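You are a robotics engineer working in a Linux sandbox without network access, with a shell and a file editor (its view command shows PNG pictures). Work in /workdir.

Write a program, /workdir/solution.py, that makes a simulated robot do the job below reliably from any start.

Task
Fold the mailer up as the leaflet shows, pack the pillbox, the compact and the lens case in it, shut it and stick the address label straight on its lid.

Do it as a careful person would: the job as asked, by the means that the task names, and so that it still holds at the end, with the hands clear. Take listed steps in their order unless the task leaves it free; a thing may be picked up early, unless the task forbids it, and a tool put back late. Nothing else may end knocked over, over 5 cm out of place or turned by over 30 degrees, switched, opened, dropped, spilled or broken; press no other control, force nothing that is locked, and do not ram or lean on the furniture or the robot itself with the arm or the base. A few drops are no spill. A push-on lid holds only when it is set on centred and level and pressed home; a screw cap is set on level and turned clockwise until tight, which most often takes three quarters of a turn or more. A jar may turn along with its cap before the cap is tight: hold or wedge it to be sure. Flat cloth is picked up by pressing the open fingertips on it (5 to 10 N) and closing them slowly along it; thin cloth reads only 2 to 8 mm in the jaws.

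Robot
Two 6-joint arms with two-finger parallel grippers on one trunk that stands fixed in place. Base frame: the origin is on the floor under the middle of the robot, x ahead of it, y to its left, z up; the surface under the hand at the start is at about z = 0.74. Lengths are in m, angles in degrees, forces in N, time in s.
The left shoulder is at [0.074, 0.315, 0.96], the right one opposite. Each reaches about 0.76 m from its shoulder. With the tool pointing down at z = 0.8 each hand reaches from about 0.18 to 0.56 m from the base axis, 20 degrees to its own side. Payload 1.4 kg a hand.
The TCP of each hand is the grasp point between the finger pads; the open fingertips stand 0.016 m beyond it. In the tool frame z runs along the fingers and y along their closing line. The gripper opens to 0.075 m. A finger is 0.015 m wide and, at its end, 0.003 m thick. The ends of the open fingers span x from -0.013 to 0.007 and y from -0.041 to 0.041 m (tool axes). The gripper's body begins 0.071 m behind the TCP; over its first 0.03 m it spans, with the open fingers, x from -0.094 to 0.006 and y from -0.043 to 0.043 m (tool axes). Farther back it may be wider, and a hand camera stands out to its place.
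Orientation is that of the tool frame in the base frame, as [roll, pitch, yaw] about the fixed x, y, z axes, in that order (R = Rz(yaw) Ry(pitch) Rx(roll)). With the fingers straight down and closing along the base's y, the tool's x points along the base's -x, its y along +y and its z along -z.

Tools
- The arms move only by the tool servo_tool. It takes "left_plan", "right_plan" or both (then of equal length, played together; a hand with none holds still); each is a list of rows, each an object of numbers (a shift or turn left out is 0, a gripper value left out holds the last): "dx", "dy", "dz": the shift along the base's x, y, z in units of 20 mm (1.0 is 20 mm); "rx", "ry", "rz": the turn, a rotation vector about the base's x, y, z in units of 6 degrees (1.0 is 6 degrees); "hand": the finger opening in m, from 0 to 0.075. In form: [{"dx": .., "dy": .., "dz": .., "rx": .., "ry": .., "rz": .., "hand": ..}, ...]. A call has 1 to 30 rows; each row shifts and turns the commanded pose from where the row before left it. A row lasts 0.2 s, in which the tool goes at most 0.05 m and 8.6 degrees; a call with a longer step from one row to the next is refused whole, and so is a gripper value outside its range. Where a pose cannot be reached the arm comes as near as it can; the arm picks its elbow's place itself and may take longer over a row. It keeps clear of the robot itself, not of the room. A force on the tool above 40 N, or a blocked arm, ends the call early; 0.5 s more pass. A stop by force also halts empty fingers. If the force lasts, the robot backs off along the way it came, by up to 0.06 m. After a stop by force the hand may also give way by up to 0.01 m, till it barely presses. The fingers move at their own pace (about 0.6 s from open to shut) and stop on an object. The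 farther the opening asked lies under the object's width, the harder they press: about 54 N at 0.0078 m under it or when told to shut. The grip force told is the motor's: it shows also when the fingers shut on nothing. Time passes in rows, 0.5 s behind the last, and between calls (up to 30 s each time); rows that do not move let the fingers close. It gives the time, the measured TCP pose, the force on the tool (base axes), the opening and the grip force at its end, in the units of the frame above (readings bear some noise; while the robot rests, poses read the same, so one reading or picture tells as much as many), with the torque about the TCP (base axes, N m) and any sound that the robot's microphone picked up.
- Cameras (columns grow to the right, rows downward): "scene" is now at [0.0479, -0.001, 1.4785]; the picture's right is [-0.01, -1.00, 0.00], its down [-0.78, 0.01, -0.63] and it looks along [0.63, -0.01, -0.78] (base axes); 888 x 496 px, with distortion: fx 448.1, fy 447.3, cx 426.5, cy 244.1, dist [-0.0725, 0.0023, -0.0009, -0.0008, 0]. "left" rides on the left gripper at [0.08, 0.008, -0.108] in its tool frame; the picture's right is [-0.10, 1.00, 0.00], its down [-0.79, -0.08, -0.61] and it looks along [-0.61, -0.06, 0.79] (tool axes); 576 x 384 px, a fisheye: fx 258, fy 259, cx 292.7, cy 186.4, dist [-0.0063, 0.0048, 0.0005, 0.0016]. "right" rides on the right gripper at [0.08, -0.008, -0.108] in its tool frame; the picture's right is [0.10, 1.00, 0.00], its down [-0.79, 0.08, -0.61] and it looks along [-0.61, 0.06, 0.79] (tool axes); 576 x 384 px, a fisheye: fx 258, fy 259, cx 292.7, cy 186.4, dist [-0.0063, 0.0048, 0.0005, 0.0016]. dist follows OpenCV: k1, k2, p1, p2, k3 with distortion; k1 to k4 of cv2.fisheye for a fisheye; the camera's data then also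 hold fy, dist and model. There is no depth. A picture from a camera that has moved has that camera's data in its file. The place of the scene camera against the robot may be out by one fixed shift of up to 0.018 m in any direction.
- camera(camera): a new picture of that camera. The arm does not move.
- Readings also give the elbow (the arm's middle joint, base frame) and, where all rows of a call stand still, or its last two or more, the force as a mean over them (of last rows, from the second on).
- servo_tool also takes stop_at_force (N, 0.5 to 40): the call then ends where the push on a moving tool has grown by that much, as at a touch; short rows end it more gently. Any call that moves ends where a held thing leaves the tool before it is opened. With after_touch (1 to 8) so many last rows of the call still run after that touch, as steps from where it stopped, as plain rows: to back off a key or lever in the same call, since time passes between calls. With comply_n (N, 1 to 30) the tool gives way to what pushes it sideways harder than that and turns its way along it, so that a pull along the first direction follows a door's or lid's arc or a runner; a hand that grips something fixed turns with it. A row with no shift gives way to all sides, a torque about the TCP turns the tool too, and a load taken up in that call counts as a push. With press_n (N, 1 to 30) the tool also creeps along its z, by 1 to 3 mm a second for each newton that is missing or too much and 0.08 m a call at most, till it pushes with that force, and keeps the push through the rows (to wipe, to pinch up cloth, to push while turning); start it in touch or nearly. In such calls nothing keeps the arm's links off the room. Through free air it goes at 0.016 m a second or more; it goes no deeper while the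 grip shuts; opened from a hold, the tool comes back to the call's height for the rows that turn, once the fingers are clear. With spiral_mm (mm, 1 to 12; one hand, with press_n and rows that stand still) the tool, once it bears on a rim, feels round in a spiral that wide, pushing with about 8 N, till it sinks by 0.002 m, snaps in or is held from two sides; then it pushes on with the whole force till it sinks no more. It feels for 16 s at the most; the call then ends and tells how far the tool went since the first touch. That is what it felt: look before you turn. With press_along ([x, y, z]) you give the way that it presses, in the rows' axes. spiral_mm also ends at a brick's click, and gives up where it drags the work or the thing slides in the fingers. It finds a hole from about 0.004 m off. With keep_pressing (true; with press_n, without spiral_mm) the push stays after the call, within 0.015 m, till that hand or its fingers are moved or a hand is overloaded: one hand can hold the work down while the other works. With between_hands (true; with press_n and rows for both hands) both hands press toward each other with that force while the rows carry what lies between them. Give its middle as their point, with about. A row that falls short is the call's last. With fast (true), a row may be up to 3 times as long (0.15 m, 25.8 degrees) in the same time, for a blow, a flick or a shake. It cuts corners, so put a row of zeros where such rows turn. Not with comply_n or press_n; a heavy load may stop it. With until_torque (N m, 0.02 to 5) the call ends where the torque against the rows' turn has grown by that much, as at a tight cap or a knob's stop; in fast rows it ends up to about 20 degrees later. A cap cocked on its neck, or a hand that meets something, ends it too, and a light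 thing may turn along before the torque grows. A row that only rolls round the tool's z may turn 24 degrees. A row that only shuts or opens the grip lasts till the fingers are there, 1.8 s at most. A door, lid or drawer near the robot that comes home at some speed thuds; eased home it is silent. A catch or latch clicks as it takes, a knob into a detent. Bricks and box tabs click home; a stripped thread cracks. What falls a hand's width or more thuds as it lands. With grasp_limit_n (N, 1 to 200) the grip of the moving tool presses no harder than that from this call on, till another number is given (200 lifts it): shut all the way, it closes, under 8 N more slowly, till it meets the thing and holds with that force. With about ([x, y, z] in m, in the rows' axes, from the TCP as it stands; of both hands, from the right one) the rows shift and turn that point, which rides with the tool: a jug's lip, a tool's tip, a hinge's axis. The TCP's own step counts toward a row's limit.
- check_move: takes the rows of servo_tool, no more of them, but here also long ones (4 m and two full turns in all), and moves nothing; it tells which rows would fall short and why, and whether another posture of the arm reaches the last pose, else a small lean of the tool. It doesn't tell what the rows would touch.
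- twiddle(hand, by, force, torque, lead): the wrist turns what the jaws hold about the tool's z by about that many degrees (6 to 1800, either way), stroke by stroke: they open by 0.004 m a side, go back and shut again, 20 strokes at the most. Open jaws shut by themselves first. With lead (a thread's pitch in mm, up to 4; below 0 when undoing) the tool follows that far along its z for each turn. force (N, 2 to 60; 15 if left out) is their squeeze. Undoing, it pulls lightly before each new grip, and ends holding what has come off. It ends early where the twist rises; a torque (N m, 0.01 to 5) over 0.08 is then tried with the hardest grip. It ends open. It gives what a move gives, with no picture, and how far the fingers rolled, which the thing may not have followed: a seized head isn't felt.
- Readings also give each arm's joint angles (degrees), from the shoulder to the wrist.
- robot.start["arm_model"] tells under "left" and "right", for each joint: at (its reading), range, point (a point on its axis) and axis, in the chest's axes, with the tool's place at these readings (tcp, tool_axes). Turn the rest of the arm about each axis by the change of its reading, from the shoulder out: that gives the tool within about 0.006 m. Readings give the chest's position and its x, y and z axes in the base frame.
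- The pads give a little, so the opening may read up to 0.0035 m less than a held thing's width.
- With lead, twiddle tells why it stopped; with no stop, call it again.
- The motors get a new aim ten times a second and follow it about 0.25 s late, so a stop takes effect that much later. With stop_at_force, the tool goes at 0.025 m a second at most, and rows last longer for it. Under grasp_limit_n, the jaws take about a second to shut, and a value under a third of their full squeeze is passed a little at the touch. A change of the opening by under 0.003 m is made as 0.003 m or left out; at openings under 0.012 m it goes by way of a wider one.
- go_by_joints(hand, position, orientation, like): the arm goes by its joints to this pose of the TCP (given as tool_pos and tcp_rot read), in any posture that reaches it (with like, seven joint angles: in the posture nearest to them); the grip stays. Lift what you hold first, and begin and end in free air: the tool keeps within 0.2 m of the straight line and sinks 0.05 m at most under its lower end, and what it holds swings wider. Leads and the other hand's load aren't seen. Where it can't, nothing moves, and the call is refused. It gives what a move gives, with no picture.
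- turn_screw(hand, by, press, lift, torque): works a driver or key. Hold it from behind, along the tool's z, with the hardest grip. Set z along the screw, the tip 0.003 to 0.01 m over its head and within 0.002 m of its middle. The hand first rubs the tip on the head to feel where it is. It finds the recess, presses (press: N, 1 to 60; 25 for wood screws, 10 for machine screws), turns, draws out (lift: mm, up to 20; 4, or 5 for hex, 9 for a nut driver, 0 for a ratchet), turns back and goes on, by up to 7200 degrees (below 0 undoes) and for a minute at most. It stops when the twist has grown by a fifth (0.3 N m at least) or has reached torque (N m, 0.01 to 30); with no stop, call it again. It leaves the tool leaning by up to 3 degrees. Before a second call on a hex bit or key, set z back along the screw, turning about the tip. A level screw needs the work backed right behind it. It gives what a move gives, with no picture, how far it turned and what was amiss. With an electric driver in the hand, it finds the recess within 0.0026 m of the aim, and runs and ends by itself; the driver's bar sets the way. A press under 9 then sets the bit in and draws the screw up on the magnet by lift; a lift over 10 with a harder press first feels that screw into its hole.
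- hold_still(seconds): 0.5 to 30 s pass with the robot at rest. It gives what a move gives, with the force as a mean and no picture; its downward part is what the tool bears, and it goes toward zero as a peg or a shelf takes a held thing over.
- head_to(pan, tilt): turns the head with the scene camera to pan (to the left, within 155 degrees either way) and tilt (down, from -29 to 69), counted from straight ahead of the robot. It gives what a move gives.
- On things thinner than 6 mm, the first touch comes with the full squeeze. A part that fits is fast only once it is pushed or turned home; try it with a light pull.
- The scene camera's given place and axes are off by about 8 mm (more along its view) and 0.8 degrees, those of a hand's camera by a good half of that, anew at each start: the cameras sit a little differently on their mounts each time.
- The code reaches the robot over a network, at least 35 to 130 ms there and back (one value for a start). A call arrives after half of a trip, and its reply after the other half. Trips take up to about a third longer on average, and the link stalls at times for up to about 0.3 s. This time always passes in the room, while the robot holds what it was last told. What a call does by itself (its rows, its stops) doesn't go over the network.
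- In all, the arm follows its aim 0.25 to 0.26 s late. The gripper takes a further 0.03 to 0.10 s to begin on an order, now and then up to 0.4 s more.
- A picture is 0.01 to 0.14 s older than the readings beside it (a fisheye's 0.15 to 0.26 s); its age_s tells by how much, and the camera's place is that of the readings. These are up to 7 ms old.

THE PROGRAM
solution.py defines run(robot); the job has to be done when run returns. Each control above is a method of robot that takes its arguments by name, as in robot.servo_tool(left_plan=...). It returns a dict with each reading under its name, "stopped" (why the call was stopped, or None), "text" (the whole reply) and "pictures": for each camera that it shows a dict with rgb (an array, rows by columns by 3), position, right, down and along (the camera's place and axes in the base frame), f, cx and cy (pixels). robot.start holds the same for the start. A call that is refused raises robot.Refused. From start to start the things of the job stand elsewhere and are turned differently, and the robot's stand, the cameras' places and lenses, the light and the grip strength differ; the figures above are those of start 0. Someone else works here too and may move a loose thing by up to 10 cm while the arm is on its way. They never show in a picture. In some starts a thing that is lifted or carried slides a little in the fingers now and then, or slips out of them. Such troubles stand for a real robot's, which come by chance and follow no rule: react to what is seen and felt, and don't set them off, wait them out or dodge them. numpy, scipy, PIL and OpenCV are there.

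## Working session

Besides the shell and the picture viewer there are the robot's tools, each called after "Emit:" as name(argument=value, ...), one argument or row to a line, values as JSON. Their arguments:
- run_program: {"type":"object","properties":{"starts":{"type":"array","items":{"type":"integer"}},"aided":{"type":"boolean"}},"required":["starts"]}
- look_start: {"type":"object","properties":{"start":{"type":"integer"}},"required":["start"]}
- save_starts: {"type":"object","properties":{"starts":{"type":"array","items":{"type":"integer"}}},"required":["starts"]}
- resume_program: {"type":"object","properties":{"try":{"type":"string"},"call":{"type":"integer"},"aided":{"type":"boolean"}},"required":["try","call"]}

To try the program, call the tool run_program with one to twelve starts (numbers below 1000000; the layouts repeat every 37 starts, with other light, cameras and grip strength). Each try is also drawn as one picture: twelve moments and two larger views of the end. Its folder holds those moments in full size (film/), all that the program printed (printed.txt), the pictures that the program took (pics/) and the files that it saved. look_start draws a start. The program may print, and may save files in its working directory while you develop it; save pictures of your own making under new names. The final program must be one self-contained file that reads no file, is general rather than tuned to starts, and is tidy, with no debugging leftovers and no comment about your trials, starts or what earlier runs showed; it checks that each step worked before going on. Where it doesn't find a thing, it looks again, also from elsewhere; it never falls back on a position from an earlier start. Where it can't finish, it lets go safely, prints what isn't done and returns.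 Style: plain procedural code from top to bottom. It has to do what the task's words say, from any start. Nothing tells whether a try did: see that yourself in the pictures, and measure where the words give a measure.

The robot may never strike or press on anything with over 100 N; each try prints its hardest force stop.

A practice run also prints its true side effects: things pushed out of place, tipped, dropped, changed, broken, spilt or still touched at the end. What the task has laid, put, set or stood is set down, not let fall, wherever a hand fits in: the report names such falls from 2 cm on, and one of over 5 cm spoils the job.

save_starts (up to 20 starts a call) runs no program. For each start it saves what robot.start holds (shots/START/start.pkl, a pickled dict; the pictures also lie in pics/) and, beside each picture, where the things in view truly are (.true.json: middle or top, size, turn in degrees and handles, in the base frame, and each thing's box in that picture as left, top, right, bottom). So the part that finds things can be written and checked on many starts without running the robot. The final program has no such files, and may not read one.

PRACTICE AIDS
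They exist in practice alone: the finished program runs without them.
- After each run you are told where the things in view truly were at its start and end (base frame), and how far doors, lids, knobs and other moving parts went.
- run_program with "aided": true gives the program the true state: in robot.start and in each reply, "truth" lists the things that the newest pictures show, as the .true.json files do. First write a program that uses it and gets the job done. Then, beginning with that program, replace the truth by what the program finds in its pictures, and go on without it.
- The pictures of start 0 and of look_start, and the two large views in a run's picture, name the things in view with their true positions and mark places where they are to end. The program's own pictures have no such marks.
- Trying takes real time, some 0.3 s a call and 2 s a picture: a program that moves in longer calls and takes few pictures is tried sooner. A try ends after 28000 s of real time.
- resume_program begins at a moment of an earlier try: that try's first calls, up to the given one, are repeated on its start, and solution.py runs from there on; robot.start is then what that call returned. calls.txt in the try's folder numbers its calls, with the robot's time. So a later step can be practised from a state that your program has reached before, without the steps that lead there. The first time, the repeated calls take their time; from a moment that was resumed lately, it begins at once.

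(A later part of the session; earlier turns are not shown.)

```bash
cd /workdir && cat runs/075_start39/log.txt | cut -c1-220
```

```text
277/0 resumed /workdir/runs/073_start39/state_277.pkl
278/561 ===== locking the right side wall 05:14:02
286/574   pic 0 scene  | lbe=90 back=89 front=82 rbe=89 box 430 8 -1 tilt 1
286/574 look 0 q 0.54/0.54 err [-2.5 -1.3] 1
289/582 taken 0.002 53.7
298/604 SAID stopped in row 30 (right hand): the held thing left the tool; the commanded pose is now the measured one
300/607 SAID stopped in row 7 (right hand): the held thing left the tool; the commanded pose is now the measured one
303/609   pic 1 right  | box 431 10 2 tilt 0
303/609 >> 1 astride right at [ 28.8 -82.5  24.4] rot [-0.3 -0.7  1. ] Fz 5.4 g 0.015 1.0 [90.3, 51.8, 120.8]
305/611 >> 2 on strip right at [ 28.  -83.6  18.4] rot [-0.7 -0.6  1. ] Fz 20.6 g 0.0133 1.3 [89.8, 69.1, 106.9]
307/613 >> 3 press 15 right at [ 27.7 -83.4  17.6] rot [-0.8 -0.5  1. ] Fz 24.4 g 0.0133 1.2 [89.8, 69.5, 106.5]
309/614 >> 4 nudged right at [ 28.  -84.5  17.6] rot [-1.2 -0.6  1.2] Fz 23.8 g 0.0088 29.0 [90.4, 70.1, 110.0]
311/618 >> 5 eased right at [ 28.9 -82.1  18.4] rot [-0.9 -1.2  0.8] Fz 23.7 g 0.0139 0.3 [89.8, 69.9, 105.3]
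313/619 >> 6 press 21 right at [ 26.2 -83.8  13.5] rot [-1.4 -0.4  1. ] Fz 26.7 g 0.0139 0.8 [89.8, 70.0, 105.3]
315/621 >> 7 nudged right at [ 26.1 -83.8  13.8] rot [-1.4 -0.5  1. ] Fz 27.2 g 0.0133 2.1 [90.0, 69.6, 105.9]
317/622 >> 8 eased right at [ 27.  -81.4  14.2] rot [-1.1 -0.8  1. ] Fz 27.4 g 0.017 25.6 [90.2, 74.6, 95.7]
319/624 >> 9 press 26 right at [ 23.6 -83.7   9.7] rot [-1.5 -0.1  1.2] Fz 32.1 g 0.017 24.9 [90.2, 74.2, 96.3]
321/625 >> 10 nudged right at [ 23.6 -83.9   9.8] rot [-1.6 -0.1  1.1] Fz 30.1 g 0.0173 8.4 [89.9, 74.7, 95.9]
323/626 >> 11 eased right at [ 23.7 -83.9   9.8] rot [-1.6 -0.1  1.1] Fz 32.1 g 0.0167 22.6 [90.3, 73.6, 97.3]
324/629 SAID stopped in row 6 (right hand): the held thing left the tool; the commanded pose is now the measured one
329/634 >> 12 left right at [ 11.6 -86.1 102.5] rot [0.2 0.1 0.1] Fz -4.9 g 0.0452 0.1 [51.7, 41.8, 72.4]
334/642   pic 13 scene  | box 432 4 2 tilt 0
334/642 look 13 q 0.37/0.37 err [-1.8 -1. ] 0 ro=46() rt=80(42) back=76() lid=0()
334/642 TROUBLE the right side wall has not locked
335/642   pic 14 scene trouble |
346/656 look 15 q 0.53/0.53 err [-1.6 -1. ] 0 ro=47() rt=77(42) ri=38(72) front=82() back=76()
354/672 look 16 q 0.50/0.50 err [-1.  -0.5] 1
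361/688   pic 17 right  | box 432 6 3 tilt 0
361/688 >> 17 astride right at [ 21.6 -83.6  19.1] rot [0.2 0.8 0.9] Fz 7.2 g 0.0133 0.4 [89.9, 63.9, 111.7]
363/689 >> 18 on strip right at [ 21.8 -84.4  16.9] rot [-0.7  0.3  1. ] Fz 23.2 g 0.0133 0.5 [90.2, 69.6, 106.3]
365/691 >> 19 press 15 right at [ 21.3 -84.4  16.2] rot [-1.1  0.2  1. ] Fz 26.5 g 0.0133 1.5 [90.4, 69.0, 107.0]
367/692 >> 20 nudged right at [ 21.3 -84.6  15.7] rot [-1.3  0.3  1.2] Fz 27.6 g 0.0126 5.2 [90.4, 68.9, 107.1]
369/694 >> 21 eased right at [ 22.6 -85.   16.8] rot [-1.9 -0.4  1. ] Fz 28.0 g 0.0143 2.7 [90.4, 68.9, 107.2]
371/696 >> 22 press 21 right at [ 19.8 -86.2  11.9] rot [-2.3  0.3  1.2] Fz 31.2 g 0.0143 2.4 [90.4, 68.9, 107.2]
373/698 >> 23 nudged right at [ 19.7 -86.   11.7] rot [-2.2  0.4  1.4] Fz 30.1 g 0.0122 4.0 [90.4, 68.8, 107.6]
375/699 >> 24 eased right at [ 20.3 -86.4  12. ] rot [-2.5  0.1  1.1] Fz 31.6 g 0.0139 2.5 [90.4, 68.9, 107.6]
377/700 >> 25 press 26 right at [ 17.5 -88.5   8.9] rot [-2.8  0.7  1.2] Fz 36.1 g 0.0139 1.4 [90.4, 68.9, 107.6]
378/701 SAID stopped in row 1 (right hand): the force on the tool passed its limit at 43 N (the readings are from after the stop); the commanded pose is now the measured one
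380/703 >> 26 nudged right at [ 25.1 -82.9  21.1] rot [ 0.  -0.1  0.1] Fz 6.4 g 0.0116 8.5 [90.4, 68.7, 109.0]
382/705 >> 27 eased right at [ 25.5 -83.   21.6] rot [-0.1 -0.3  0. ] Fz 3.7 g 0.0119 1.2 [90.4, 68.3, 109.5]
386/710 >> 28 left right at [  2.5 -88.6  94.1] rot [-0.8  1.4  0.5] Fz -5.7 g 0.0449 0.1 [51.9, 41.8, 72.4]
391/717   pic 29 scene  | box 435 4 3 tilt 0
391/717 look 29 q 0.37/0.37 err [-2.  -1.2] 0 ro=46(52) rt=80(42) back=76() lid=0()
391/717 TROUBLE the right side wall has not locked
392/717   pic 30 scene trouble |
403/732 look 31 q 0.51/0.51 err [-1.3 -1.3] 0 ro=46() rt=77(42) ri=39(72) front=82() back=76()
411/748   pic 32 scene  | box 437 5 3 tilt 0
411/748 look 32 q 0.49/0.49 err [-1.7 -0.9] 1
419/764   pic 33 right  | box 439 8 5 tilt 0
419/764 >> 33 astride right at [ 27.1 -81.4  20.6] rot [0.9 0.2 0.9] Fz 4.4 g 0.0136 0.6 [89.9, 60.8, 113.7]
421/766 >> 34 on strip right at [ 26.5 -82.5  17.6] rot [-0.2 -0.2  0.8] Fz 19.8 g 0.0139 1.1 [90.0, 69.8, 105.4]
423/768 >> 35 press 15 right at [ 26.3 -82.8  17.1] rot [-0.4 -0.1  0.8] Fz 25.0 g 0.0139 1.3 [90.1, 69.8, 105.4]
425/770 >> 36 nudged right at [ 26.7 -83.1  17.1] rot [-0.4 -0.1  1. ] Fz 24.1 g 0.0129 5.0 [90.4, 69.0, 106.5]
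427/771 >> 37 eased right at [ 27.5 -84.   17.6] rot [-1.1 -0.7  0.8] Fz 23.6 g 0.0143 2.3 [90.4, 69.0, 106.5]
429/772 >> 38 press 21 right at [ 24.7 -85.5  12.8] rot [-1.6  0.1  0.9] Fz 28.3 g 0.0143 2.0 [90.4, 69.0, 106.5]
431/774 >> 39 nudged right at [ 25.1 -85.3  12.9] rot [-1.5  0.1  1.2] Fz 26.9 g 0.0122 4.2 [90.4, 68.8, 107.6]
433/776 >> 40 eased right at [ 25.  -86.2  13.3] rot [-1.8 -0.2  0.8] Fz 28.0 g 0.0136 1.9 [90.3, 69.0, 107.4]
435/777 >> 41 press 26 right at [ 22.1 -87.7   9.4] rot [-2.2  0.4  0.9] Fz 31.8 g 0.0136 1.5 [90.3, 69.0, 107.4]
437/779 >> 42 nudged right at [ 22.3 -88.    9.3] rot [-2.2  0.5  1.2] Fz 32.0 g 0.0105 23.0 [90.5, 68.8, 109.3]
439/780 >> 43 eased right at [ 22.4 -87.1   9.3] rot [-2.   0.4  1.1] Fz 31.7 g 0.0136 0.7 [89.8, 70.1, 108.1]
443/786 >> 44 left right at [ 13.  -84.6 106.3] rot [ 0.1 -0.2  0.1] Fz -5.8 g 0.0445 0.0 [51.9, 41.8, 72.4]
448/794   pic 45 scene  | box 440 6 5 tilt 0
448/794 look 45 q 0.39/0.39 err [-1.8 -0.7] 0 ro=45() rt=82(42) back=76() lid=0()
448/794 TROUBLE the right side wall has not locked
449/794   pic 46 scene trouble |
460/808   pic 47 scene end |
460/808 END 05:22:11
```

```bash
cd /workdir && cat src/model.py dev/mont.py dev/sl.py && cat src/look.py
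```

```text
# The mailer's own axes: origin in the middle of its floor, x toward the lid, y to the left, z up.
CARD = 0.003


def mirrored(half):
    return half + [(x, -y) for x, y in half[::-1] if y]


def make_panels():
    """Name -> (parent, point on the crease, direction from the crease into the panel, outline)."""
    notch = [(-0.1195 + 0.011 * math.sin(a), 0.011 * math.cos(a)) for a in np.radians([0, 30, 60, 90])]
    notch[-1] = (notch[-1][0], 0)
    corner = [(0.268 + 0.02 * math.sin(a), 0.054 + 0.02 * math.cos(a)) for a in np.radians([0, 30, 60, 90])]
    P = {'floor': (None, (0, 0), (1, 0), mirrored([(-0.0565, 0.088), (0.0565, 0.088)])),
         'front': ('floor', (-0.0565, 0), (-1, 0), mirrored([(-0.0565, 0.085), (-0.1195, 0.085)] + notch)),
         'back': ('floor', (0.0565, 0), (1, 0), mirrored([(0.0565, 0.085), (0.1195, 0.085)])),
         'lid': ('back', (0.1195, 0), (1, 0), mirrored([(0.1195, 0.077), (0.229, 0.077)])),
         'tuck': ('lid', (0.229, 0), (1, 0), mirrored([(0.229, 0.074)] + corner))}
    ear = [(0.060, 0.085), (0.060, 0.136), (0.063, 0.140), (0.1035, 0.140), (0.116, 0.113), (0.1175, 0.085)]
    wing = [(0.122, 0.077), (0.128, 0.097), (0.143, 0.1145), (0.171, 0.133), (0.205, 0.133), (0.223, 0.077)]
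    for name, s in SIDE.items():
        def put(part, parent, y, outline):
            P[name + ' ' + part] = (parent, (0, s * y), (0, s), [(a, s * b) for a, b in outline])
        put('front ear', 'front', 0.085, [(-x, y) for x, y in ear])
        put('back ear', 'back', 0.085, ear)
        put('wing', 'lid', 0.077, wing)
        put('outer', 'floor', 0.088, [(-0.058, 0.088), (-0.058, 0.1513), (0.058, 0.1513), (0.058, 0.088)])
        put('top', name + ' outer', 0.1513, [(-0.054, 0.1513), (-0.054, 0.158), (0.054, 0.158), (0.054, 0.1513)])
        put('inner', name + ' top', 0.158, [(-0.054, 0.158), (-0.052, 0.2215), (0.052, 0.2215), (0.054, 0.158)])
    return P


PANELS = make_panels()


def panel_frames(angles):
    """For each panel, the map from the flat blank to the folded one; angles in degrees."""
    F = {}
    for name, (parent, point, out, _) in PANELS.items():
        if parent is None:
            F[name] = np.eye(4)
            continue
        R = rotmat(np.array([out[1], -out[0], 0.0]) * math.radians(angles.get(name, 0.0)))
        p = np.array([point[0], point[1], 0.0])
        F[name] = F[parent] @ frame(R, p - R @ p)
    return F


def inside(outline, xy):
    """Which of the points lie in the polygon."""
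    a = np.asarray(outline)
    b = np.roll(a, -1, 0)
    x, y = xy[..., 0, None], xy[..., 1, None]
    cross = (a[:, 1] > y) != (b[:, 1] > y)
    at = a[:, 0] + (y - a[:, 1]) * (b[:, 0] - a[:, 0]) / (b[:, 1] - a[:, 1] + 1e-12)
    return (cross & (x < at)).sum(-1) % 2 == 1


def make_rim(step=0.004):
    """Points along the blank's cut edges: panel, place and outward normal."""
    names, pts, normals = [], [], []
    for name, (_, _, _, outline) in PANELS.items():
        a = np.array(outline)
        for p, q in zip(a, np.roll(a, -1, 0)):
            n = max(1, int(round(np.linalg.norm(q - p) / step)))
            out = unit([q[1] - p[1], p[0] - q[0]])
            if inside(a, (p + q) / 2 + out * 0.0005):
                out = -out
            for t in (np.arange(n) + 0.5) / n:
                x = p + t * (q - p)
                if not any(inside(v[3], x + out * 0.0005) for v in PANELS.values()):
                    names.append(name), pts.append([*x, 0]), normals.append([*out, 0])
    return np.array(names), np.array(pts), np.array(normals)


RIM_PANEL, RIM, RIM_OUT = make_rim()
import sys,cv2,numpy as np
def mont(ims,cols,out,scale=1.0):
    ims=[cv2.resize(i,None,fx=scale,fy=scale,interpolation=cv2.INTER_CUBIC if scale>1 else cv2.INTER_AREA) if scale!=1 else i for i in ims]
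    H=max(i.shape[0] for i in ims);W=max(i.shape[1] for i in ims)
    rows=(len(ims)+cols-1)//cols
    m=np.zeros((rows*H,cols*W,3),np.uint8)
    for k,i in enumerate(ims): m[k//cols*H:k//cols*H+i.shape[0],k%cols*W:k%cols*W+i.shape[1]]=i
    cv2.imwrite(out,m)
if __name__=='__main__':
    ims=[]
    for f in sys.argv[3:]:
        i=cv2.imread(f)
        if 'left' in f or 'right' in f: i=i[::-1,::-1].copy()
        cv2.putText(i,f.split('/')[-1][:-4],(3,14),0,0.5,(0,255,255),1); ims.append(i)
    mont(ims,int(sys.argv[1]),'/tmp/a.png',float(sys.argv[2]))
# dev only: load the src modules
import sys,pickle,json,glob,time
sys.path.append('/workdir/dev')
from mont import mont
ORDER=['kin','cam','model','tips','motion','flat','card','things','look','erect','pack','shut','label','main']
import os
for _f in ORDER:
    if os.path.exists(f'/workdir/src/{_f}.py'): exec(compile(open(f'/workdir/src/{_f}.py').read(),f'/workdir/src/{_f}.py','exec'))
np.set_printoptions(precision=1,suppress=True,linewidth=200)
LAY=pickle.load(open('/workdir/dev/lay.pkl','rb'))
def note(*a): pass
class R: pass
def start(i):
    r=R();r.start=pickle.load(open('/workdir/shots/%d/start.pkl'%i,'rb'));begin(r);return r.start['pictures']['scene']


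FLOOR = TABLE + CARD / 2
SURVEY = (((0.0, 0.03, 0.08), 150, 10, 0), ((-0.03, 0.02, 0.07), 80, 13, -21), ((0.02, 0.0, 0.07), 130, 35, 0),
          ((-0.06, -0.03, 0.07), 220, 5, 14), ((0.03, 0.07, 0.07), 180, 0, 25), ((-0.07, 0.03, 0.08), 130, -3, -9),
          ((0.0, 0.06, 0.09), 200, 30, 25))


def mirror(hand, T):
    """What is a pose for the left hand, as the same pose for this hand on its own side."""
    m = np.array([1, SIDE[hand], 1, 1])
    return T * m * m[:, None]


def find_blank():
    """A scene picture, and the flat blank's pose in that camera's axes."""
    for tilt in (56, 50, 63):
        S['reply'] = S['robot'].head_to(pan=0, tilt=tilt)
        pic = picture('scene')
        C = cam_pose(pic)
        maps = edge_maps(pic, arms_in(pic, C))
        B = search_card(pic, C, maps, frame(None, (0.44, -0.04, FLOOR)), {}, 0.3, 88)
        X, count = fit_blank(pic, inv(C) @ fit_card(pic, C, maps, B, {}, {})[0], (8, 6, 4, 3, 3))
        note('blank', count, (C @ X)[:3, 3] * 1000, yaw_of(C @ X))  #dev
        if count > 300:
            return pic, X
    raise Failed('the flat mailer is not to be seen')


def survey(hand, B):
    """Pictures of the blank from this hand in several postures."""
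    base = np.array([0.06, 0.3 * SIDE[hand], FLOOR])
    middle = base + unit(B[:3, 3] - base) * min(np.linalg.norm(B[:3, 3] - base), 0.49)
    above = moved(mirror(hand, pose((-0.04, 0.08, 0.15), 150)), *middle)
    move(0.2, **{hand: (above, WIDE)})
    views = []
    for key in SURVEY:
        T = moved(mirror(hand, pose(*key)), *middle)
        if reach_margin(hand, [blend(wanted(hand), T, s) for s in (0.25, 0.5, 0.75, 1)]) > 0.05:
            move(rest=2, **{hand: T})
            settle(hand, within=0.002, tries=1)
            views.append(dict(hand=hand, pic=picture(hand), q=motor_angles(hand), way=S[hand]['way'].copy()))
    move(0.2, **{hand: above})
    park(hand)
    return views


def fit_views(views, B):
    """Find the blank in the hands' pictures and calibrate the arms on them."""
    tips = {}
    for hand in SIDE:
        found = [(v['pic'], t) for v in views if v['hand'] == hand for t in [find_tips(v['pic'])] if t is not None]
        if found:
            tips[hand] = found[0][0], np.median([t for _, t in found], 0)
    starts = [planar(x, y) for x in (0, -0.018, 0.018) for y in (0, -0.018, 0.018)]
    for _ in range(3):
        for v in views:
            H = S[v['hand']]
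            X = inv(fk(v['hand'], v['q'] + H['offset'] - H['play'] * v['way']) @ H['eye']) @ B
            v['X'], v['count'] = max((fit_blank(v['pic'], X @ start) for start in starts), key=lambda fit: fit[1])
        good = [v for v in views if v['count'] > 110]
        B, misfit = calibrate(good, tips, B)
        starts = starts[:1]
        note('calibrated', [int(v['count']) for v in views], '%.2f' % misfit, B[:3, 3] * 1000, yaw_of(B))  #dev
    return B, misfit < 1.6 and all(sum(v['hand'] == hand for v in good) > 3 and hand in tips for hand in SIDE)


def get_bearings():
    """Find the blank, and on it learn where the hands and all cameras truly are."""
    park('left', 'right')
    pic, X = find_blank()
    for _ in range(3):
        before = cam_pose(pic) @ X
        B = up(planar(*before[:2, 3], yaw_of(before)), FLOOR)
        views = survey('left', B) + survey('right', B)
        pic, X = find_blank()
        shift = inv(before) @ cam_pose(pic) @ X
        if np.linalg.norm(shift[:2, 3]) > 0.004 or abs(yaw_of(shift)) > 1:
            continue
        B, good = fit_views(views, B)
        if good:
            S.update(box=B, scene=B @ inv(X), angles={})
            calibrated()  #dev
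            return
    raise Failed('the arms could not be calibrated on the blank')


def look(guess=None, free=None):
    """Update the mailer's pose, and those of its angles that are free within a range, from the scene camera."""
    angles, free = {**S['angles'], **(guess or {})}, free or {}
    for _ in range(2):
        pic, C = picture('scene'), S['scene']
        maps = edge_maps(pic, arms_in(pic, C))
        near = fit_card(pic, C, maps, S['box'], angles, free)
        far = fit_card(pic, C, maps, search_card(pic, C, maps, S['box'], angles, 0.12, 32), angles, free)
        B, found, fit = far if far[2] > near[2] + 0.04 else near
        looked(B, found, free, fit, near[2])  #dev
        if fit > 0.22:
            shift = np.linalg.norm(B[:3, 3] - S['box'][:3, 3])
            S.update(box=B, angles=found)
            return shift
    raise Failed('the mailer is not to be seen')


def has_moved():
    """Whether the mailer lies elsewhere than it did; the arms may hide much of it."""
    B = S['box']
    if look() > 0.006 or abs(yaw_of(inv(B) @ S['box'])) > 2.5:
        return True
    S['box'] = B
    return False


def spot(hand, *names):
    """Find things on the hand's side of the table with the scene camera, or else with that hand's camera."""
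    names = list(names)
    for y in (None, 0.38, 0.2):
        if y is not None:
            move(0.18, **{hand: (mirror(hand, pose((0.33, y, 0.93), 180, 38)), WIDE)})
        pic, C = (picture('scene'), S['scene']) if y is None else (picture(hand), eye_of(hand))
        for name in names[:]:
            T, score = locate(pic, C, name, (0.46, 0.22 if name in PACKING else 0.38 * SIDE[hand]), 0.4 if name in PACKING else 0.3)
            spotted(name, T, score)  #dev
            if score > SURE[name]:
                S[name] = T
                names.remove(name)
            elif name == 'board':
                break
        if not names:
            return
    raise Failed('the %s is not to be seen' % names[0])


def find_stands():
    spot('left', 'board')
    spot('right', 'label')
    park('left', 'right')
```

```bash
cd /workdir && grep -l -i "click" runs/*/log.txt runs/*/printed.txt 2>/dev/null | tr '\n' ' '; echo; for s in 37 38 39 40; do echo == $s; awk '/locking the right/{f=1} f' runs/073_start$s/log.txt | cut -c1-170 | head -24; done
```

```text
runs/052_start0/log.txt runs/059_start0/log.txt runs/073_start40/log.txt 
== 37
268/546 ===== locking the right side wall 04:41:37
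276/558   pic 33 scene  | lbe=91 back=91 front=83 rbe=88 box 422 23 0 tilt 0
276/558 look 33 q 0.66/0.66 err [-0.4  0.2] 0
292/591 SAID stopped in row 4 (right hand): the held thing left the tool; the commanded pose is now the measured one
295/595 SAID stopped in row 2 (right hand): the held thing left the tool; the commanded pose is now the measured one
297/598 narrow 0.0101 4.4
310/617   pic 34 scene  | lfe=92 lbe=88 rt=73 rfe=90
310/617 look 34 q 0.45/0.45 err [-2.7  1.4] -1 ro=88() rt=91(73) back=82() lid=0()
311/620 ===== locking the left side wall 04:44:11
319/639 SAID the right forearm leant on something, up to 10 N
325/654 SAID stopped in row 4 (left hand): the held thing left the tool; the commanded pose is now the measured one
328/658 narrow 0.0083 42.4
338/673   pic 35 scene  | lt=33 li=72 lo=52 lfe=89 box 424 24 0 tilt 0
338/673 look 35 q 0.37/0.37 err [-4.5  1.2] 0 lo=43(52) lt=95(33) back=80() lid=2()
338/673 TROUBLE the left side wall has not locked
339/673   pic 36 scene trouble |
350/686 look 37 q 0.47/0.47 err [-4.5  1. ] 0 lo=42(52) lt=95(33) li=90(72) front=87() back=80()
359/706 TROUBLE a flap was missed
360/706   pic 38 scene trouble | ri=108 ro=90
371/723 look 39 q 0.47/0.47 err [-4.5  0.5] 0 lo=43(51) lt=95(33) li=90(72) front=87() back=80()
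381/744 TROUBLE a flap was missed
382/744   pic 40 scene trouble |
393/761   pic 41 scene end | box 424 21 0 tilt 0
393/761 END 04:47:35
== 38
326/656 ===== locking the right side wall 04:43:58
334/668   pic 37 scene  | lbe=88 lfe=94 back=89
334/668 look 37 q 0.46/0.46 err [-2.7  1. ] 1
348/700 SAID stopped in row 6 (right hand): the held thing left the tool; the commanded pose is now the measured one
351/704 narrow 0.011 7.5
357/712 SAID stopped in row 4 (right hand): the held thing left the tool; the commanded pose is now the measured one
366/724   pic 38 scene  | ro=89 ri=111 rt=48 rfe=89 rbe=89 back=84 box 207 -334 16 tilt 54
366/724 look 38 q -0.04/-0.15 err [ 94.6 157.1] -19 ro=89(89) rt=91(48) back=92(84) lid=6(-0)
367/724 look 39 q -0.04/-0.14 err [ 94.5 150.5] -21 ro=90(89) rt=51(48) back=89(84) lid=7(-0)
367/724 TROUBLE the mailer is not to be seen
368/724   pic 40 scene trouble |
379/739   pic 41 scene  | ri=72 rt=35 ro=51 rbe=86 back=88 box 190 -345 0 tilt 60
379/739 look 41 q 0.11/-0.10 err [115.  282.1] 0 ro=3(51) rt=-0(35) ri=47(72) front=103(84) back=5(88)
380/739 look 42 q 0.12/-0.10 err [115.  281.9] 0 ro=3(51) rt=2(35) ri=46(72) front=103(84) back=0(88)
381/739   pic 43 scene end |
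381/739 END 04:47:12
== 39
277/560 ===== locking the right side wall 04:42:30
285/573   pic 33 scene  | lbe=91 back=89 front=82 rbe=89 box 425 10 -2 tilt 1
285/573 look 33 q 0.51/0.51 err [-1.9 -2. ] 1
298/604 SAID stopped in row 5 (right hand): the held thing left the tool; the commanded pose is now the measured one
301/607 SAID stopped in row 1 (right hand): the held thing left the tool; the commanded pose is now the measured one
302/608 SAID stopped in row 1 (right hand): the held thing left the tool; the commanded pose is now the measured one
304/611 narrow 0.0105 2.8
306/613 SAID stopped in row 3 (right hand): the held thing left the tool; the commanded pose is now the measured one
319/637   pic 34 scene  | ro=89 ri=106 rt=53 rfe=89 back=82 lbe=88 box 214 -337 14 tilt 55
319/637 look 34 q -0.02/-0.14 err [126.9 220.2] -9 ro=87(89) rt=41(53) back=92(82) lid=-15(-0)
320/637 look 35 q -0.02/-0.15 err [128.8 221. ] -9 ro=86(89) rt=44(53) back=90(82) lid=5(-0)
320/637 TROUBLE the mailer is not to be seen
321/637   pic 36 scene trouble | label [249.4 -86.9 -95. ] yaw 1 tilt 0
325/646 SAID heard: thud
332/652   pic 37 scene  | box 159 -306 10 tilt 135
332/652 look 37 q 0.10/-0.11 err [144.6 204.3] -9 ro=2() rt=65() ri=105() front=107() back=95()
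333/652 look 38 q 0.11/-0.12 err [144.2 203.8] -9 ro=0() rt=-0() ri=9() front=107() back=94()
334/652   pic 39 scene end | label [ 302.5 -110.2  708. ] yaw 5 tilt 0
334/652 END 04:45:57
== 40
302/631 ===== locking the right side wall 04:43:58
310/645   pic 37 scene  | lbe=91 back=90 front=84 rbe=90 box 420 27 1 tilt 0
310/645 look 37 q 0.57/0.57 err [-0.9  0.4] -1
322/675 SAID stopped in row 6 (right hand): the held thing left the tool; the commanded pose is now the measured one
325/678 narrow 0.0105 6.8
326/680 SAID stopped in row 4 (right hand): the held thing left the tool; the commanded pose is now the measured one
334/691 SAID heard: click, click
340/700   pic 38 scene  | lbe=88 rt=79
340/700 look 38 q 0.53/0.53 err [-2.2  1.1] -1 ro=87() rt=90(79) back=86() lid=0()
341/704 ===== locking the left side wall 04:46:32
354/728 SAID the right forearm leant on something, up to 10 N
360/744 SAID stopped in row 5 (left hand): the held thing left the tool; the commanded pose is now the measured one
363/748 narrow 0.011 9.1
364/750 SAID stopped in row 3 (left hand): the held thing left the tool; the commanded pose is now the measured one
366/753 SAID stopped in row 2 (left hand): the held thing left the tool; the commanded pose is now the measured one
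377/770   pic 39 scene  | lt=36 li=74 lo=52 lfe=89 box 423 26 1 tilt 0
377/770 look 39 q 0.42/0.42 err [-1.7  1.1] -1 lo=46(52) lt=84(36) back=87() lid=0()
377/770 TROUBLE the left side wall has not locked
378/770   pic 40 scene trouble |
389/784 look 41 q 0.51/0.51 err [-1.   1.1] -1 lo=46(52) lt=83(36) li=34(74) front=88() back=87()
399/806 TROUBLE a flap was missed
400/806   pic 42 scene trouble | front=88 ri=100 rfe=90 ro=90
411/824   pic 43 scene  | box 423 24 1 tilt 0
411/824 look 43 q 0.52/0.52 err [-0.8  0.9] -1 lo=46(52) lt=82(36) li=34(74) front=89() back=87()
```

```bash
cd /workdir && cat dev/geo.py | head -70; for r in 050 051 052 053 054 055 056 057 058 059 060; do [ -f runs/${r}_start0/log.txt ] && { echo == $r; grep -v "^SAID \(left\|right\)" runs/${r}_start0/log.txt | cut -c1-200 | tail -22; }; done | head -190
```

```text
# dev only: shapes of the hands, clearances, drawing
import pickle,sys
for f in ['kin','cam','model','motion']: exec(open(f'/workdir/dev/{f}.py').read())
from scipy.spatial import ConvexHull,cKDTree
np.set_printoptions(precision=1,suppress=True,linewidth=200)
def pose(p,heading,pitch=0,roll=0,point=(0,0,0)):
    R=rz(math.radians(heading))@rx(math.pi+math.radians(roll))@ry(-math.radians(pitch))
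    return frame(R,np.asarray(p,float)-R@point)
def boxv(lo,hi): return np.array([[x,y,z] for x in (lo[0],hi[0]) for y in (lo[1],hi[1]) for z in (lo[2],hi[2])],float)
def cyl(a,b,r,n=10):
    a,b=np.array(a,float),np.array(b,float);d=unit(b-a);u=unit(np.cross(d,(0.3,0.5,0.81)));v=np.cross(d,u)
    c=np.array([u*math.cos(t)+v*math.sin(t) for t in np.arange(n)*2*np.pi/n])*r
    return np.r_[a+c,b+c]
PROFILE=[(-0.003,0),(-0.013,-0.016),(-0.03,-0.036),(-0.052,-0.056),(-0.09,-0.076),(-0.094,-0.087)]
def hand_parts(g):
    P={}
    for s in (1,-1):
        for k,(a,b) in enumerate(zip(PROFILE,PROFILE[1:])):
            P['f%s%d'%('+' if s>0 else '-',k)]=np.array([(x,s*(g/2+t),z) for xm,z in (a,b) for x in (xm,0.007) for t in (0,min(0.003-0.32*z,0.027))])
    P['rail']=boxv((-0.094,-0.048,-0.116),(0.006,0.048,-0.087))
    P['motor']=cyl((-0.044,0,-0.116),(-0.044,0,-0.16),0.03)
    P['cam']=boxv((0.066,-0.02,-0.142),(0.098,0.02,-0.112))
    P['bar']=cyl((-0.02,0,-0.135),(0.075,0,-0.135),0.008,6)
    return P
def arm_parts(h,T,g):
    q,m=tip_ik(h,T);L=links(h,q)
    P={k:apply(T,v) for k,v in hand_parts(g).items()}
    P['j5']=apply(L[4],cyl((-0.04,0,0),(0.033,0,0),0.031))
    P['m5']=apply(L[3],boxv((-0.092,-0.03,0.035),(-0.035,0.03,0.104)))
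    P['l4']=apply(L[3],np.r_[boxv((-0.03,-0.03,-0.02),(0.02,0.03,0.025)),boxv((-0.07,-0.03,0.035),(-0.035,0.03,0.04))])
    P['j4']=apply(L[3],cyl((0,-0.04,0),(0,0.04,0),0.035))
    P['fore']=apply(L[2],cyl((-0.06,0,0.02),(-0.06,0,0.245),0.036))
    P['upper']=apply(L[1],cyl((0,0,0),(0,0,0.264),0.045))
    return P,q,m
def card_parts(B,angles):
    F=panel_frames(angles)
    return {n:apply(B@F[n],[(x,y,z) for x,y in v[3] for z in (-0.0015,0.0015)]) for n,v in PANELS.items()}
def gjk(A,Bv):
    """distance between two convex hulls (0 if they overlap), Frank-Wolfe with exact line search"""
    v=A.mean(0)-Bv.mean(0);lo=0
    for _ in range(60):
        w=A[np.argmin(A@v)]-Bv[np.argmax(Bv@v)];n=np.linalg.norm(v)
        if n<1e-4: return 0.0
        lo=max(lo,w@v/n)
        if n-lo<4e-4: break
        d=w-v;v=v+d*min(1,-(v@d)/(d@d))
    return (lo+np.linalg.norm(v))/2 if lo>0 else 0.0
def nearest(P,Q,n=1,skip=()):
    out=[]
    sp={k:(v.mean(0),np.linalg.norm(v-v.mean(0),axis=1).max()) for k,v in P.items()}
    sq={k:(v.mean(0),np.linalg.norm(v-v.mean(0),axis=1).max()) for k,v in Q.items()}
    c=sorted((np.linalg.norm(sp[a][0]-sq[b][0])-sp[a][1]-sq[b][1],a,b) for a in P for b in Q if a not in skip and b not in skip)
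    for lo,a,b in c:
        if len(out)>=n and lo>out[n-1][0]/1000: break
        out.append((round(float(gjk(P[a],Q[b]))*1000,1),a,b));out.sort()
    return out[:n]
def draw(groups,eye,at,size=(480,360),f=900,tag=''):
    """groups: list of (parts,colour). z-buffer by painter on small triangles."""
    z=unit(np.array(at,float)-eye);x=unit(np.cross(z,(0,0,1)) if abs(z[2])<0.999 else (0,-1,0));R=np.c_[x,np.cross(z,x),z]
    W,Hh=size;img=np.full((Hh,W,3),235,np.uint8);zb=np.full((Hh,W),9.0);yy,xx=np.mgrid[:Hh,:W]
    for parts,col in groups:
        for v in parts.values():
            c=(v-eye)@R;uv=c[:,:2]/c[:,2:]*f+(W/2,Hh/2);hull=ConvexHull(c)
            for s,e in zip(hull.simplices,hull.equations):
                if e[3]<=0: continue
                t=uv[s];x0,y0=np.clip(np.floor(t.min(0)).astype(int),0,size);x1,y1=np.clip(np.ceil(t.max(0)).astype(int)+1,0,size)
                if x1<=x0 or y1<=y0: continue
                m=np.zeros((y1-y0,x1-x0),np.uint8);cv2.fillConvexPoly(m,np.round((t-(x0,y0))*16).astype(np.int32),1,shift=4)
                d=-e[3]/(e[0]*(xx[y0:y1,x0:x1]-W/2)/f+e[1]*(yy[y0:y1,x0:x1]-Hh/2)/f+e[2]-1e-12)
                k=(m>0)&(d<zb[y0:y1,x0:x1])&(d>c[:,2].min()-0.005)
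== 050
475   pic 0 scene  | liw=49 riw=50 lfe=-42 rfe=-42 ([0.428, -0.004, 0.742], -1.0, 0)
485   pic 1 scene holder | fw=95 bw=67 ([0.428, -0.004, 0.741], -1.0, 0)
503 ear left at [49.2 55.7 19.8] off [1.5 0.8 1.2] rot [-0.3 -0.5  0.4] bias [-0.2  0.2 -0.4  0.7 -0.2  0.1] g 0.0
503   pic 2 left ear | lbe=160 bw=64
522 ear left at [-42.   54.6  13.4] off [-3.7  0.2  0.4] rot [0.2 0.7 0.1] bias [ 0.1  0.5 -0.7 -0.1 -0.5  0.1] g 0.0
522   pic 3 left ear | lfe=164 fw=87 lbe=91
530   pic 4 scene side done | lfe=94 lbe=86
540   pic 5 scene holder | 
556 ear right at [ 51.5 -54.6  20.3] off [2.9 0.3 1.1] rot [ 0.1 -0.3 -0. ] bias [ 0.2  0.1 -0.1  0.3  0.4  0.2] g 0.0
556   pic 6 right ear | rbe=162 bw=60
575 ear right at [-42.1 -53.   14.8] off [-3.1  1.4  1. ] rot [-0.1  0.8  0.1] bias [-0.2  0.3 -0.2 -0.5  0.6 -0.1] g 0.0
575   pic 7 right ear | rfe=164 rbe=92
583   pic 8 scene side done | rfe=95 rbe=89
585 MARK ears 584.6
== 051
610   pic 3 right raised | rbe=92 ([0.421, -0.001, 0.741], -2.0, 0)
610 >> raised z 52.6 [-0.8, -0.9, -5.6] 0.047 0.2 [0.4, None, None, None, None]
613   pic 4 right vee | riw=68
613 >> vee z 36.3 [-5.8, -5.8, 1.9] 0.024 0.1 [0.4, 1.2, 68.5, None, None]
616   pic 5 right low | 
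616 >> low z 11.5 [-4.3, -4.4, 2.4] 0.015 0.1 [0.4, 1.1, 68.5, None, None]
617   pic 6 right low pinch | rfe=89 rbe=90
617 >> low pinch z 11.6 [-6.6, -5.0, 2.4] 0.0022 54.2 [0.4, 1.1, 68.5, None, None]
618 MARK pinched 618.5
624   pic 7 right pitched | 
624 >> pitched z 21.8 [-4.4, -4.7, 3.7] 0.0112 0.0 [0.4, 1.1, 68.5, None, 89.8]
626   pic 8 right press 8 |  ([0.42, -0.001, 0.741], -2.0, 0)
626 >> press 8 z 8.4 [-1.4, -2.8, 6.1] 0.0112 0.5 [0.4, 1.1, 68.5, None, None]
627   pic 9 right press 16 | 
627 >> press 16 z 6.9 [2.6, -0.5, 12.3] 0.0112 0.1 [0.4, 1.1, 68.5, None, None]
629   pic 10 right press 24 | 
629 >> press 24 z 3.6 [3.7, -0.7, 15.6] 0.0112 0.2 [0.4, 1.1, 68.5, None, 89.9]
631   pic 11 right pinch | 
631 >> pinch z 3.8 [1.6, -1.2, 17.6] 0.002 54.4 [0.4, 1.1, 68.5, None, 89.9]
632 MARK pressed 631.9
636   pic 12 right open | rfe=82
636 >> open z 31.9 [0.2, -1.2, -5.4] 0.04 0.0 [0.4, 1.1, 68.5, None, 89.9]
== 052
631   pic 12 right vee | riw=141 rfe=90 ([0.421, -0.001, 0.741], -1.0, 0)
631 >> vee z 41.8 [-6.1, -6.7, 2.8] 0.021 1.4 [90.4, 8.7, 140.8, None, None]
637   pic 13 right low | riw=125 lbe=92 rwt=46 ([0.417, 0.001, 0.741], -3.0, 0)
637 >> low z 11.6 [7.4, 5.1, -0.1] 0.0163 2.4 [90.4, 46.5, 125.0, None, 90.0]
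639   pic 14 right low pinch | riw=123 rwt=56 ([0.417, 0.0, 0.742], -3.0, 0)
639 >> low pinch z 11.5 [9.1, 6.0, -1.0] 0.0085 54.4 [90.5, 56.5, 122.9, None, 90.1]
640 MARK pinched 639.9
650 SAID stopped in row 2 (right hand): the held thing left the tool; the commanded pose is now the measured one
651   pic 15 right pitched | riw=121 lbe=87 ([0.424, -0.003, 0.742], 1.0, 0)
651 >> pitched z 19.8 [3.7, 0.7, -5.5] 0.0115 2.6 [90.4, 55.3, 121.3, None, None]
653   pic 16 right press 8 | riw=115 rwt=63
653 >> press 8 z 15.0 [-2.8, -2.1, 13.3] 0.0112 0.9 [90.2, 63.4, 115.0, None, None]
655 SAID heard: click, click
655   pic 17 right press 16 | riw=99 rwt=81
655 >> press 16 z 12.1 [-2.2, -0.3, 19.8] 0.011 0.4 [89.7, 80.8, 99.0, None, None]
656   pic 18 right press 24 | riw=89 rwt=92
656 >> press 24 z 7.1 [-2.4, -0.2, 25.8] 0.011 0.1 [89.6, 91.6, 88.8, None, None]
658   pic 19 right pinch | 
658 >> pinch z 7.9 [-1.9, -2.9, 26.1] 0.009 54.3 [90.3, 91.1, 89.4, None, None]
659 MARK pressed 658.9
664   pic 20 right open |  ([0.422, -0.003, 0.742], 0.0, 0)
664 >> open z 31.8 [-0.3, 0.7, -6.4] 0.0403 0.0 [89.6, 91.5, 87.8, None, None]
== 053
666   pic 2 left free | 
666 >> free z 172.5 [0.6, 1.7, -4.5] 0.0253 0.1 [None, None, None, None, 89.0]
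676   pic 3 left taken | liw=38 low=-2 lbe=91 ([0.434, 0.004, 0.745], 2.0, 2)
676 >> taken z 46.7 [-6.4, 5.5, 1.2] 0.0 41.5 [-1.8, -1.5, 38.1, None, None]
680   pic 4 left eased | fw=88
680 >> eased z 118.0 [8.1, -7.7, -0.8] 0.0 42.0 [None, None, None, 88.3, 89.0]
684   pic 5 scene free | 
685 MARK lifted 685.0
692   pic 6 left outside |  ([0.435, 0.004, 0.744], 2.0, 2)
692 >> outside z 85.3 [-6.1, -1.1, 1.9] 0.06 0.0 [None, -1.5, 38.2, None, 89.0]
695   pic 7 left raise | lbe=107
695 >> raise z 63.5 [-5.7, 3.9, 3.4] 0.046 0.1 [-1.7, None, None, None, 89.0]
700   pic 8 left low | lbe=99 ([0.436, 0.003, 0.744], 1.0, 2)
700 >> low z 32.8 [1.0, -0.5, 4.7] 0.0112 0.1 [-1.7, None, None, None, 89.1]
702   pic 9 left press 12 | lbe=89 lfe=90 ([0.434, 0.004, 0.743], 2.0, 1)
702 >> press 12 z 13.0 [2.5, -1.1, 5.6] 0.0112 0.1 [-1.6, -1.5, 38.3, None, None]
704   pic 10 left press 22 | lbe=86 low=0 lfe=88 ([0.433, 0.004, 0.742], 3.0, 0)
704 >> press 22 z 8.2 [4.7, -2.2, 9.9] 0.0112 0.0 [0.1, -1.4, 38.3, None, None]
709   pic 11 left open | rwt=89 ([0.442, 0.004, 0.741], 1.0, 0)
709 >> open z 142.8 [1.3, 1.7, -4.5] 0.0253 0.0 [None, None, None, None, None]
713   pic 12 scene done | lbe=91
715 MARK boxed 714.8
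== 054
659   pic 0 scene  | riw=89 row=90 lbe=87 rwt=91 rfe=90 lfe=94 liw=49 bw=90 ([0.424, -0.003, 0.742], 1.0, 0)
664   pic 1 scene off | riw=88 ([0.424, -0.005, 0.742], 2.0, 0)
667 SAID stopped in row 9 (right hand): the force on the tool passed its limit at 40 N (the readings are from after the stop); the commanded pose is now the measured one
668   pic 2 scene holder | fw=88 ([0.425, -0.006, 0.741], 3.0, 0)
675   pic 3 scene free | bw=88 lbe=91 ([0.427, -0.006, 0.741], 2.0, 0)
675   pic 4 left free | 
675 >> free z 165.9 [1.1, 1.9, -5.0] 0.025 0.1 [None, None, None, 88.3, 87.5]
676 MARK holder 676.1
685   pic 5 left taken | liw=38 rbe=90
685 >> taken z 55.2 [-5.7, 5.4, 0.5] 0.0 41.5 [0.1, -1.2, 38.1, 88.3, 87.7]
== 055
659   pic 0 scene  | riw=89 row=90 lbe=87 rwt=91 rfe=90 lfe=94 liw=49 bw=90 ([0.424, -0.003, 0.742], 1.0, 0)
665   pic 1 scene off | riw=88 ([0.423, -0.004, 0.741], 1.0, 0)
668 SAID the right forearm leant on something, up to 8 N
669 SAID right hand out of reach, approached as far as the arm can: row 1 (row 1: the arm would meet the other arm; short by 0.01 m and 2.0 degrees)
669 FAILED right hand out of reach, approached as far as the arm can: r
== 056
690   pic 4 left taken | liw=82 lwt=5 low=2 rbe=90 ([0.423, -0.003, 0.741], 2.0, 0)
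690 >> taken z 41.9 [-5.3, 6.2, 1.2] 0.002 54.3 [2.2, 5.3, 82.2, 88.3, 88.1]
695 SAID the right forearm leant on something, up to 10 N
695   pic 5 left eased | liw=42 lwt=-0 low=53 ([0.422, -0.003, 0.741], 2.0, 0)
695 >> eased z 94.3 [9.1, -5.4, -1.8] 0.002 54.7 [52.7, -0.5, 42.2, 88.3, 88.1]
698   pic 6 scene free | 
699 MARK lifted 699.0
706   pic 7 left outside | low=37
706 >> outside z 68.5 [-7.2, 1.9, 2.7] 0.06 0.1 [37.4, -0.2, 43.0, 88.3, 88.1]
709   pic 8 left raise | lwt=7 liw=80 low=90 lbe=91 ([0.423, -0.003, 0.741], 2.0, 0)
709 >> raise z 58.6 [-5.4, 5.9, 6.1] 0.0462 0.4 [90.4, 7.0, 80.1, 88.3, None]
715 SAID stopped in row 21 (left hand): the held thing left the tool; the commanded pose is now the measured one
718   pic 9 left low | liw=123 lwt=52 lfe=90 ([0.426, -0.004, 0.741], 0.0, 0)
718 >> low z 26.8 [-5.4, 2.3, 7.4] 0.0123 3.6 [90.4, 52.0, 122.9, 88.4, 88.2]
719   pic 10 left press 12 | liw=120 lwt=57
719 >> press 12 z 16.1 [-11.8, 3.5, 23.1] 0.0118 1.2 [90.3, 56.9, 119.7, 88.4, 88.2]
721   pic 11 left press 22 | liw=108 lwt=70
721 >> press 22 z 9.3 [-8.8, 1.0, 30.4] 0.0118 0.6 [89.8, 69.6, 108.5, 88.5, 88.2]
724   pic 12 left open | liw=73 lwt=36
724 >> open z 93.1 [3.6, -1.3, -4.0] 0.0245 0.1 [None, 36.5, 72.7, 88.5, 88.2]
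735   pic 13 scene done | low=52
736 MARK boxed 736.1
== 057
699   pic 0 scene  | riw=87 fw=88 rfe=90 row=90 rwt=92 bw=88 liw=43 lfe=94 lbe=89 ([0.422, -0.003, 0.741], 2.0, 0)
712   pic 1 left low | liw=128 low=90 lwt=42 lfe=90 ([0.424, -0.004, 0.741], 1.0, 0)
712 >> low z 26.6 [-7.2, 2.3, 10.1] 0.016 5.5 [90.4, 41.6, 127.5, 88.4, 88.1]
714 SAID stopped in row 3 (left hand): the held thing left the tool; the commanded pose is now the measured one
716 SAID stopped in row 4 (left hand): the held thing left the tool; the commanded pose is now the measured one
718   pic 2 left narrow | liw=122 lwt=57
718 >> narrow z 25.5 [-5.3, 2.5, 8.2] 0.0083 48.7 [90.5, 57.1, 122.3, 88.5, 88.3]
719   pic 3 left press 8 |  ([0.426, -0.004, 0.741], 0.0, 0)
719 >> press 8 z 22.6 [-11.3, 6.0, 25.7] 0.0085 49.1 [90.4, 58.3, 121.2, 88.5, 88.3]
721   pic 4 left press 16 | lwt=59
721 >> press 16 z 17.2 [-11.4, 4.2, 29.8] 0.0085 49.4 [90.4, 58.7, 120.8, 88.5, 88.3]
722   pic 5 left press 24 | liw=120
722 >> press 24 z 15.3 [-13.0, 4.6, 36.6] 0.0085 49.9 [90.4, 59.2, 120.4, 88.6, 88.3]
724 SAID stopped in row 2 (left hand): the force on the tool passed its limit at 72 N (the readings are from after the stop); the commanded pose is now the measured one
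726   pic 6 left open | liw=74 lwt=36 low=52 ([0.426, -0.005, 0.741], 0.0, 0)
726 >> open z 82.2 [6.6, -2.9, -3.2] 0.0245 0.0 [51.8, 36.3, 73.8, 88.6, 88.3]
737   pic 7 scene done | 
738 MARK boxed 738.1
== 058
768 ask 0.0115 {} 0.011 0.0
771 ask 0.016 {} 0.016 0.0
772 ask 0.0105 {} 0.011 0.1
774 ask 0.016 {} 0.016 0.1
776 ask 0.01 {} 0.0103 0.6
778 ask 0.016 {} 0.0163 0.0
780 ask 0.0095 {} 0.0092 26.1
782 ask 0.016 {} 0.016 0.1
784 ask 0.009 {} 0.0095 6.9
786 ask 0.016 {} 0.0165 0.1
787 ask 0.008 {} 0.009 33.8
789 ask 0.016 {} 0.016 0.2
791 ask 0.006 {} 0.009 17.7
793 ask 0.016 {'grasp_limit_n': 200} 0.016 0.0
796 ask 0.0 {'grasp_limit_n': 3} 0.0095 6.0
797 ask 0.016 {'grasp_limit_n': 200} 0.0165 0.2
800 ask 0.0 {'grasp_limit_n': 6} 0.009 33.2
802 ask 0.016 {'grasp_limit_n': 200} 0.016 0.0
804 ask 0.0 {'grasp_limit_n': 10} 0.009 28.0
806 ask 0.016 {'grasp_limit_n': 200} 0.016 0.0
808 ask 0.009 {'grasp_limit_n': 5} 0.0095 8.3
810 ask 0.025 {'grasp_limit_n': 200} 0.0255 0.1
== 059
699   pic 0 scene  | riw=87 fw=88 rfe=90 row=90 rwt=92 bw=88 liw=43 lfe=94 ([0.422, -0.003, 0.741], 2.0, 0)
712 SAID stopped in row 5 (left hand): the held thing left the tool; the commanded pose is now the measured one
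714   pic 1 left low | liw=124 low=90 lbe=90 lwt=50 lfe=90 ([0.424, -0.004, 0.741], 1.0, 0)
714 >> low z 25.5 [-7.1, 4.3, 6.1] 0.0135 3.1 [90.4, 49.7, 123.6, 88.4, 88.2]
715 MARK low 715.4
717 SAID stopped in row 4 (left hand): the held thing left the tool; the commanded pose is now the measured one
720   pic 2 left narrow | liw=121 lwt=57 ([0.425, -0.004, 0.741], 0.0, 0)
720 >> narrow z 21.5 [-3.5, 3.1, 0.6] 0.0105 3.3 [90.4, 57.1, 120.8, 88.5, 88.2]
722 SAID stopped in row 4 (left hand): the held thing left the tool; the commanded pose is now the measured one
724   pic 3 left press 8 | lwt=59 ([0.426, -0.004, 0.741], 0.0, 0)
724 >> press 8 z 17.4 [-2.5, 0.0, 11.4] 0.0103 2.1 [90.4, 59.0, 119.6, 88.5, 88.3]
726 SAID heard: click, click
726   pic 4 left press 15 | liw=88 lwt=92
726 >> press 15 z 6.5 [-7.0, 1.2, 28.8] 0.01 1.9 [89.6, 92.4, 88.0, 89.1, 89.1]
728   pic 5 left press 22 | 
728 >> press 22 z 3.7 [-11.4, 3.0, 37.9] 0.0103 2.2 [89.6, 92.6, 87.8, 89.2, 89.2]
732   pic 6 left open | lwt=88 liw=91 ([0.425, -0.004, 0.741], 1.0, 0)
732 >> open z 73.4 [5.4, -3.7, -2.4] 0.025 0.1 [89.6, 88.2, 91.2, 89.3, 89.3]
743   pic 7 scene done | 
744 MARK boxed 744.1
== 060
744   pic 0 scene  | rwt=92 rfe=90 lfe=90 lwt=88 row=90 low=90 ([0.425, -0.004, 0.741], 1.0, 0)
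744 {'name': 'pillbox', 'centre': [0.403, 0.433, 0.759], 'size': [0.098, 0.032, 0.018], 'yaw': 62.0, 'tilt': 0, 'foot_top_z': [0.75, 0.768]}
```

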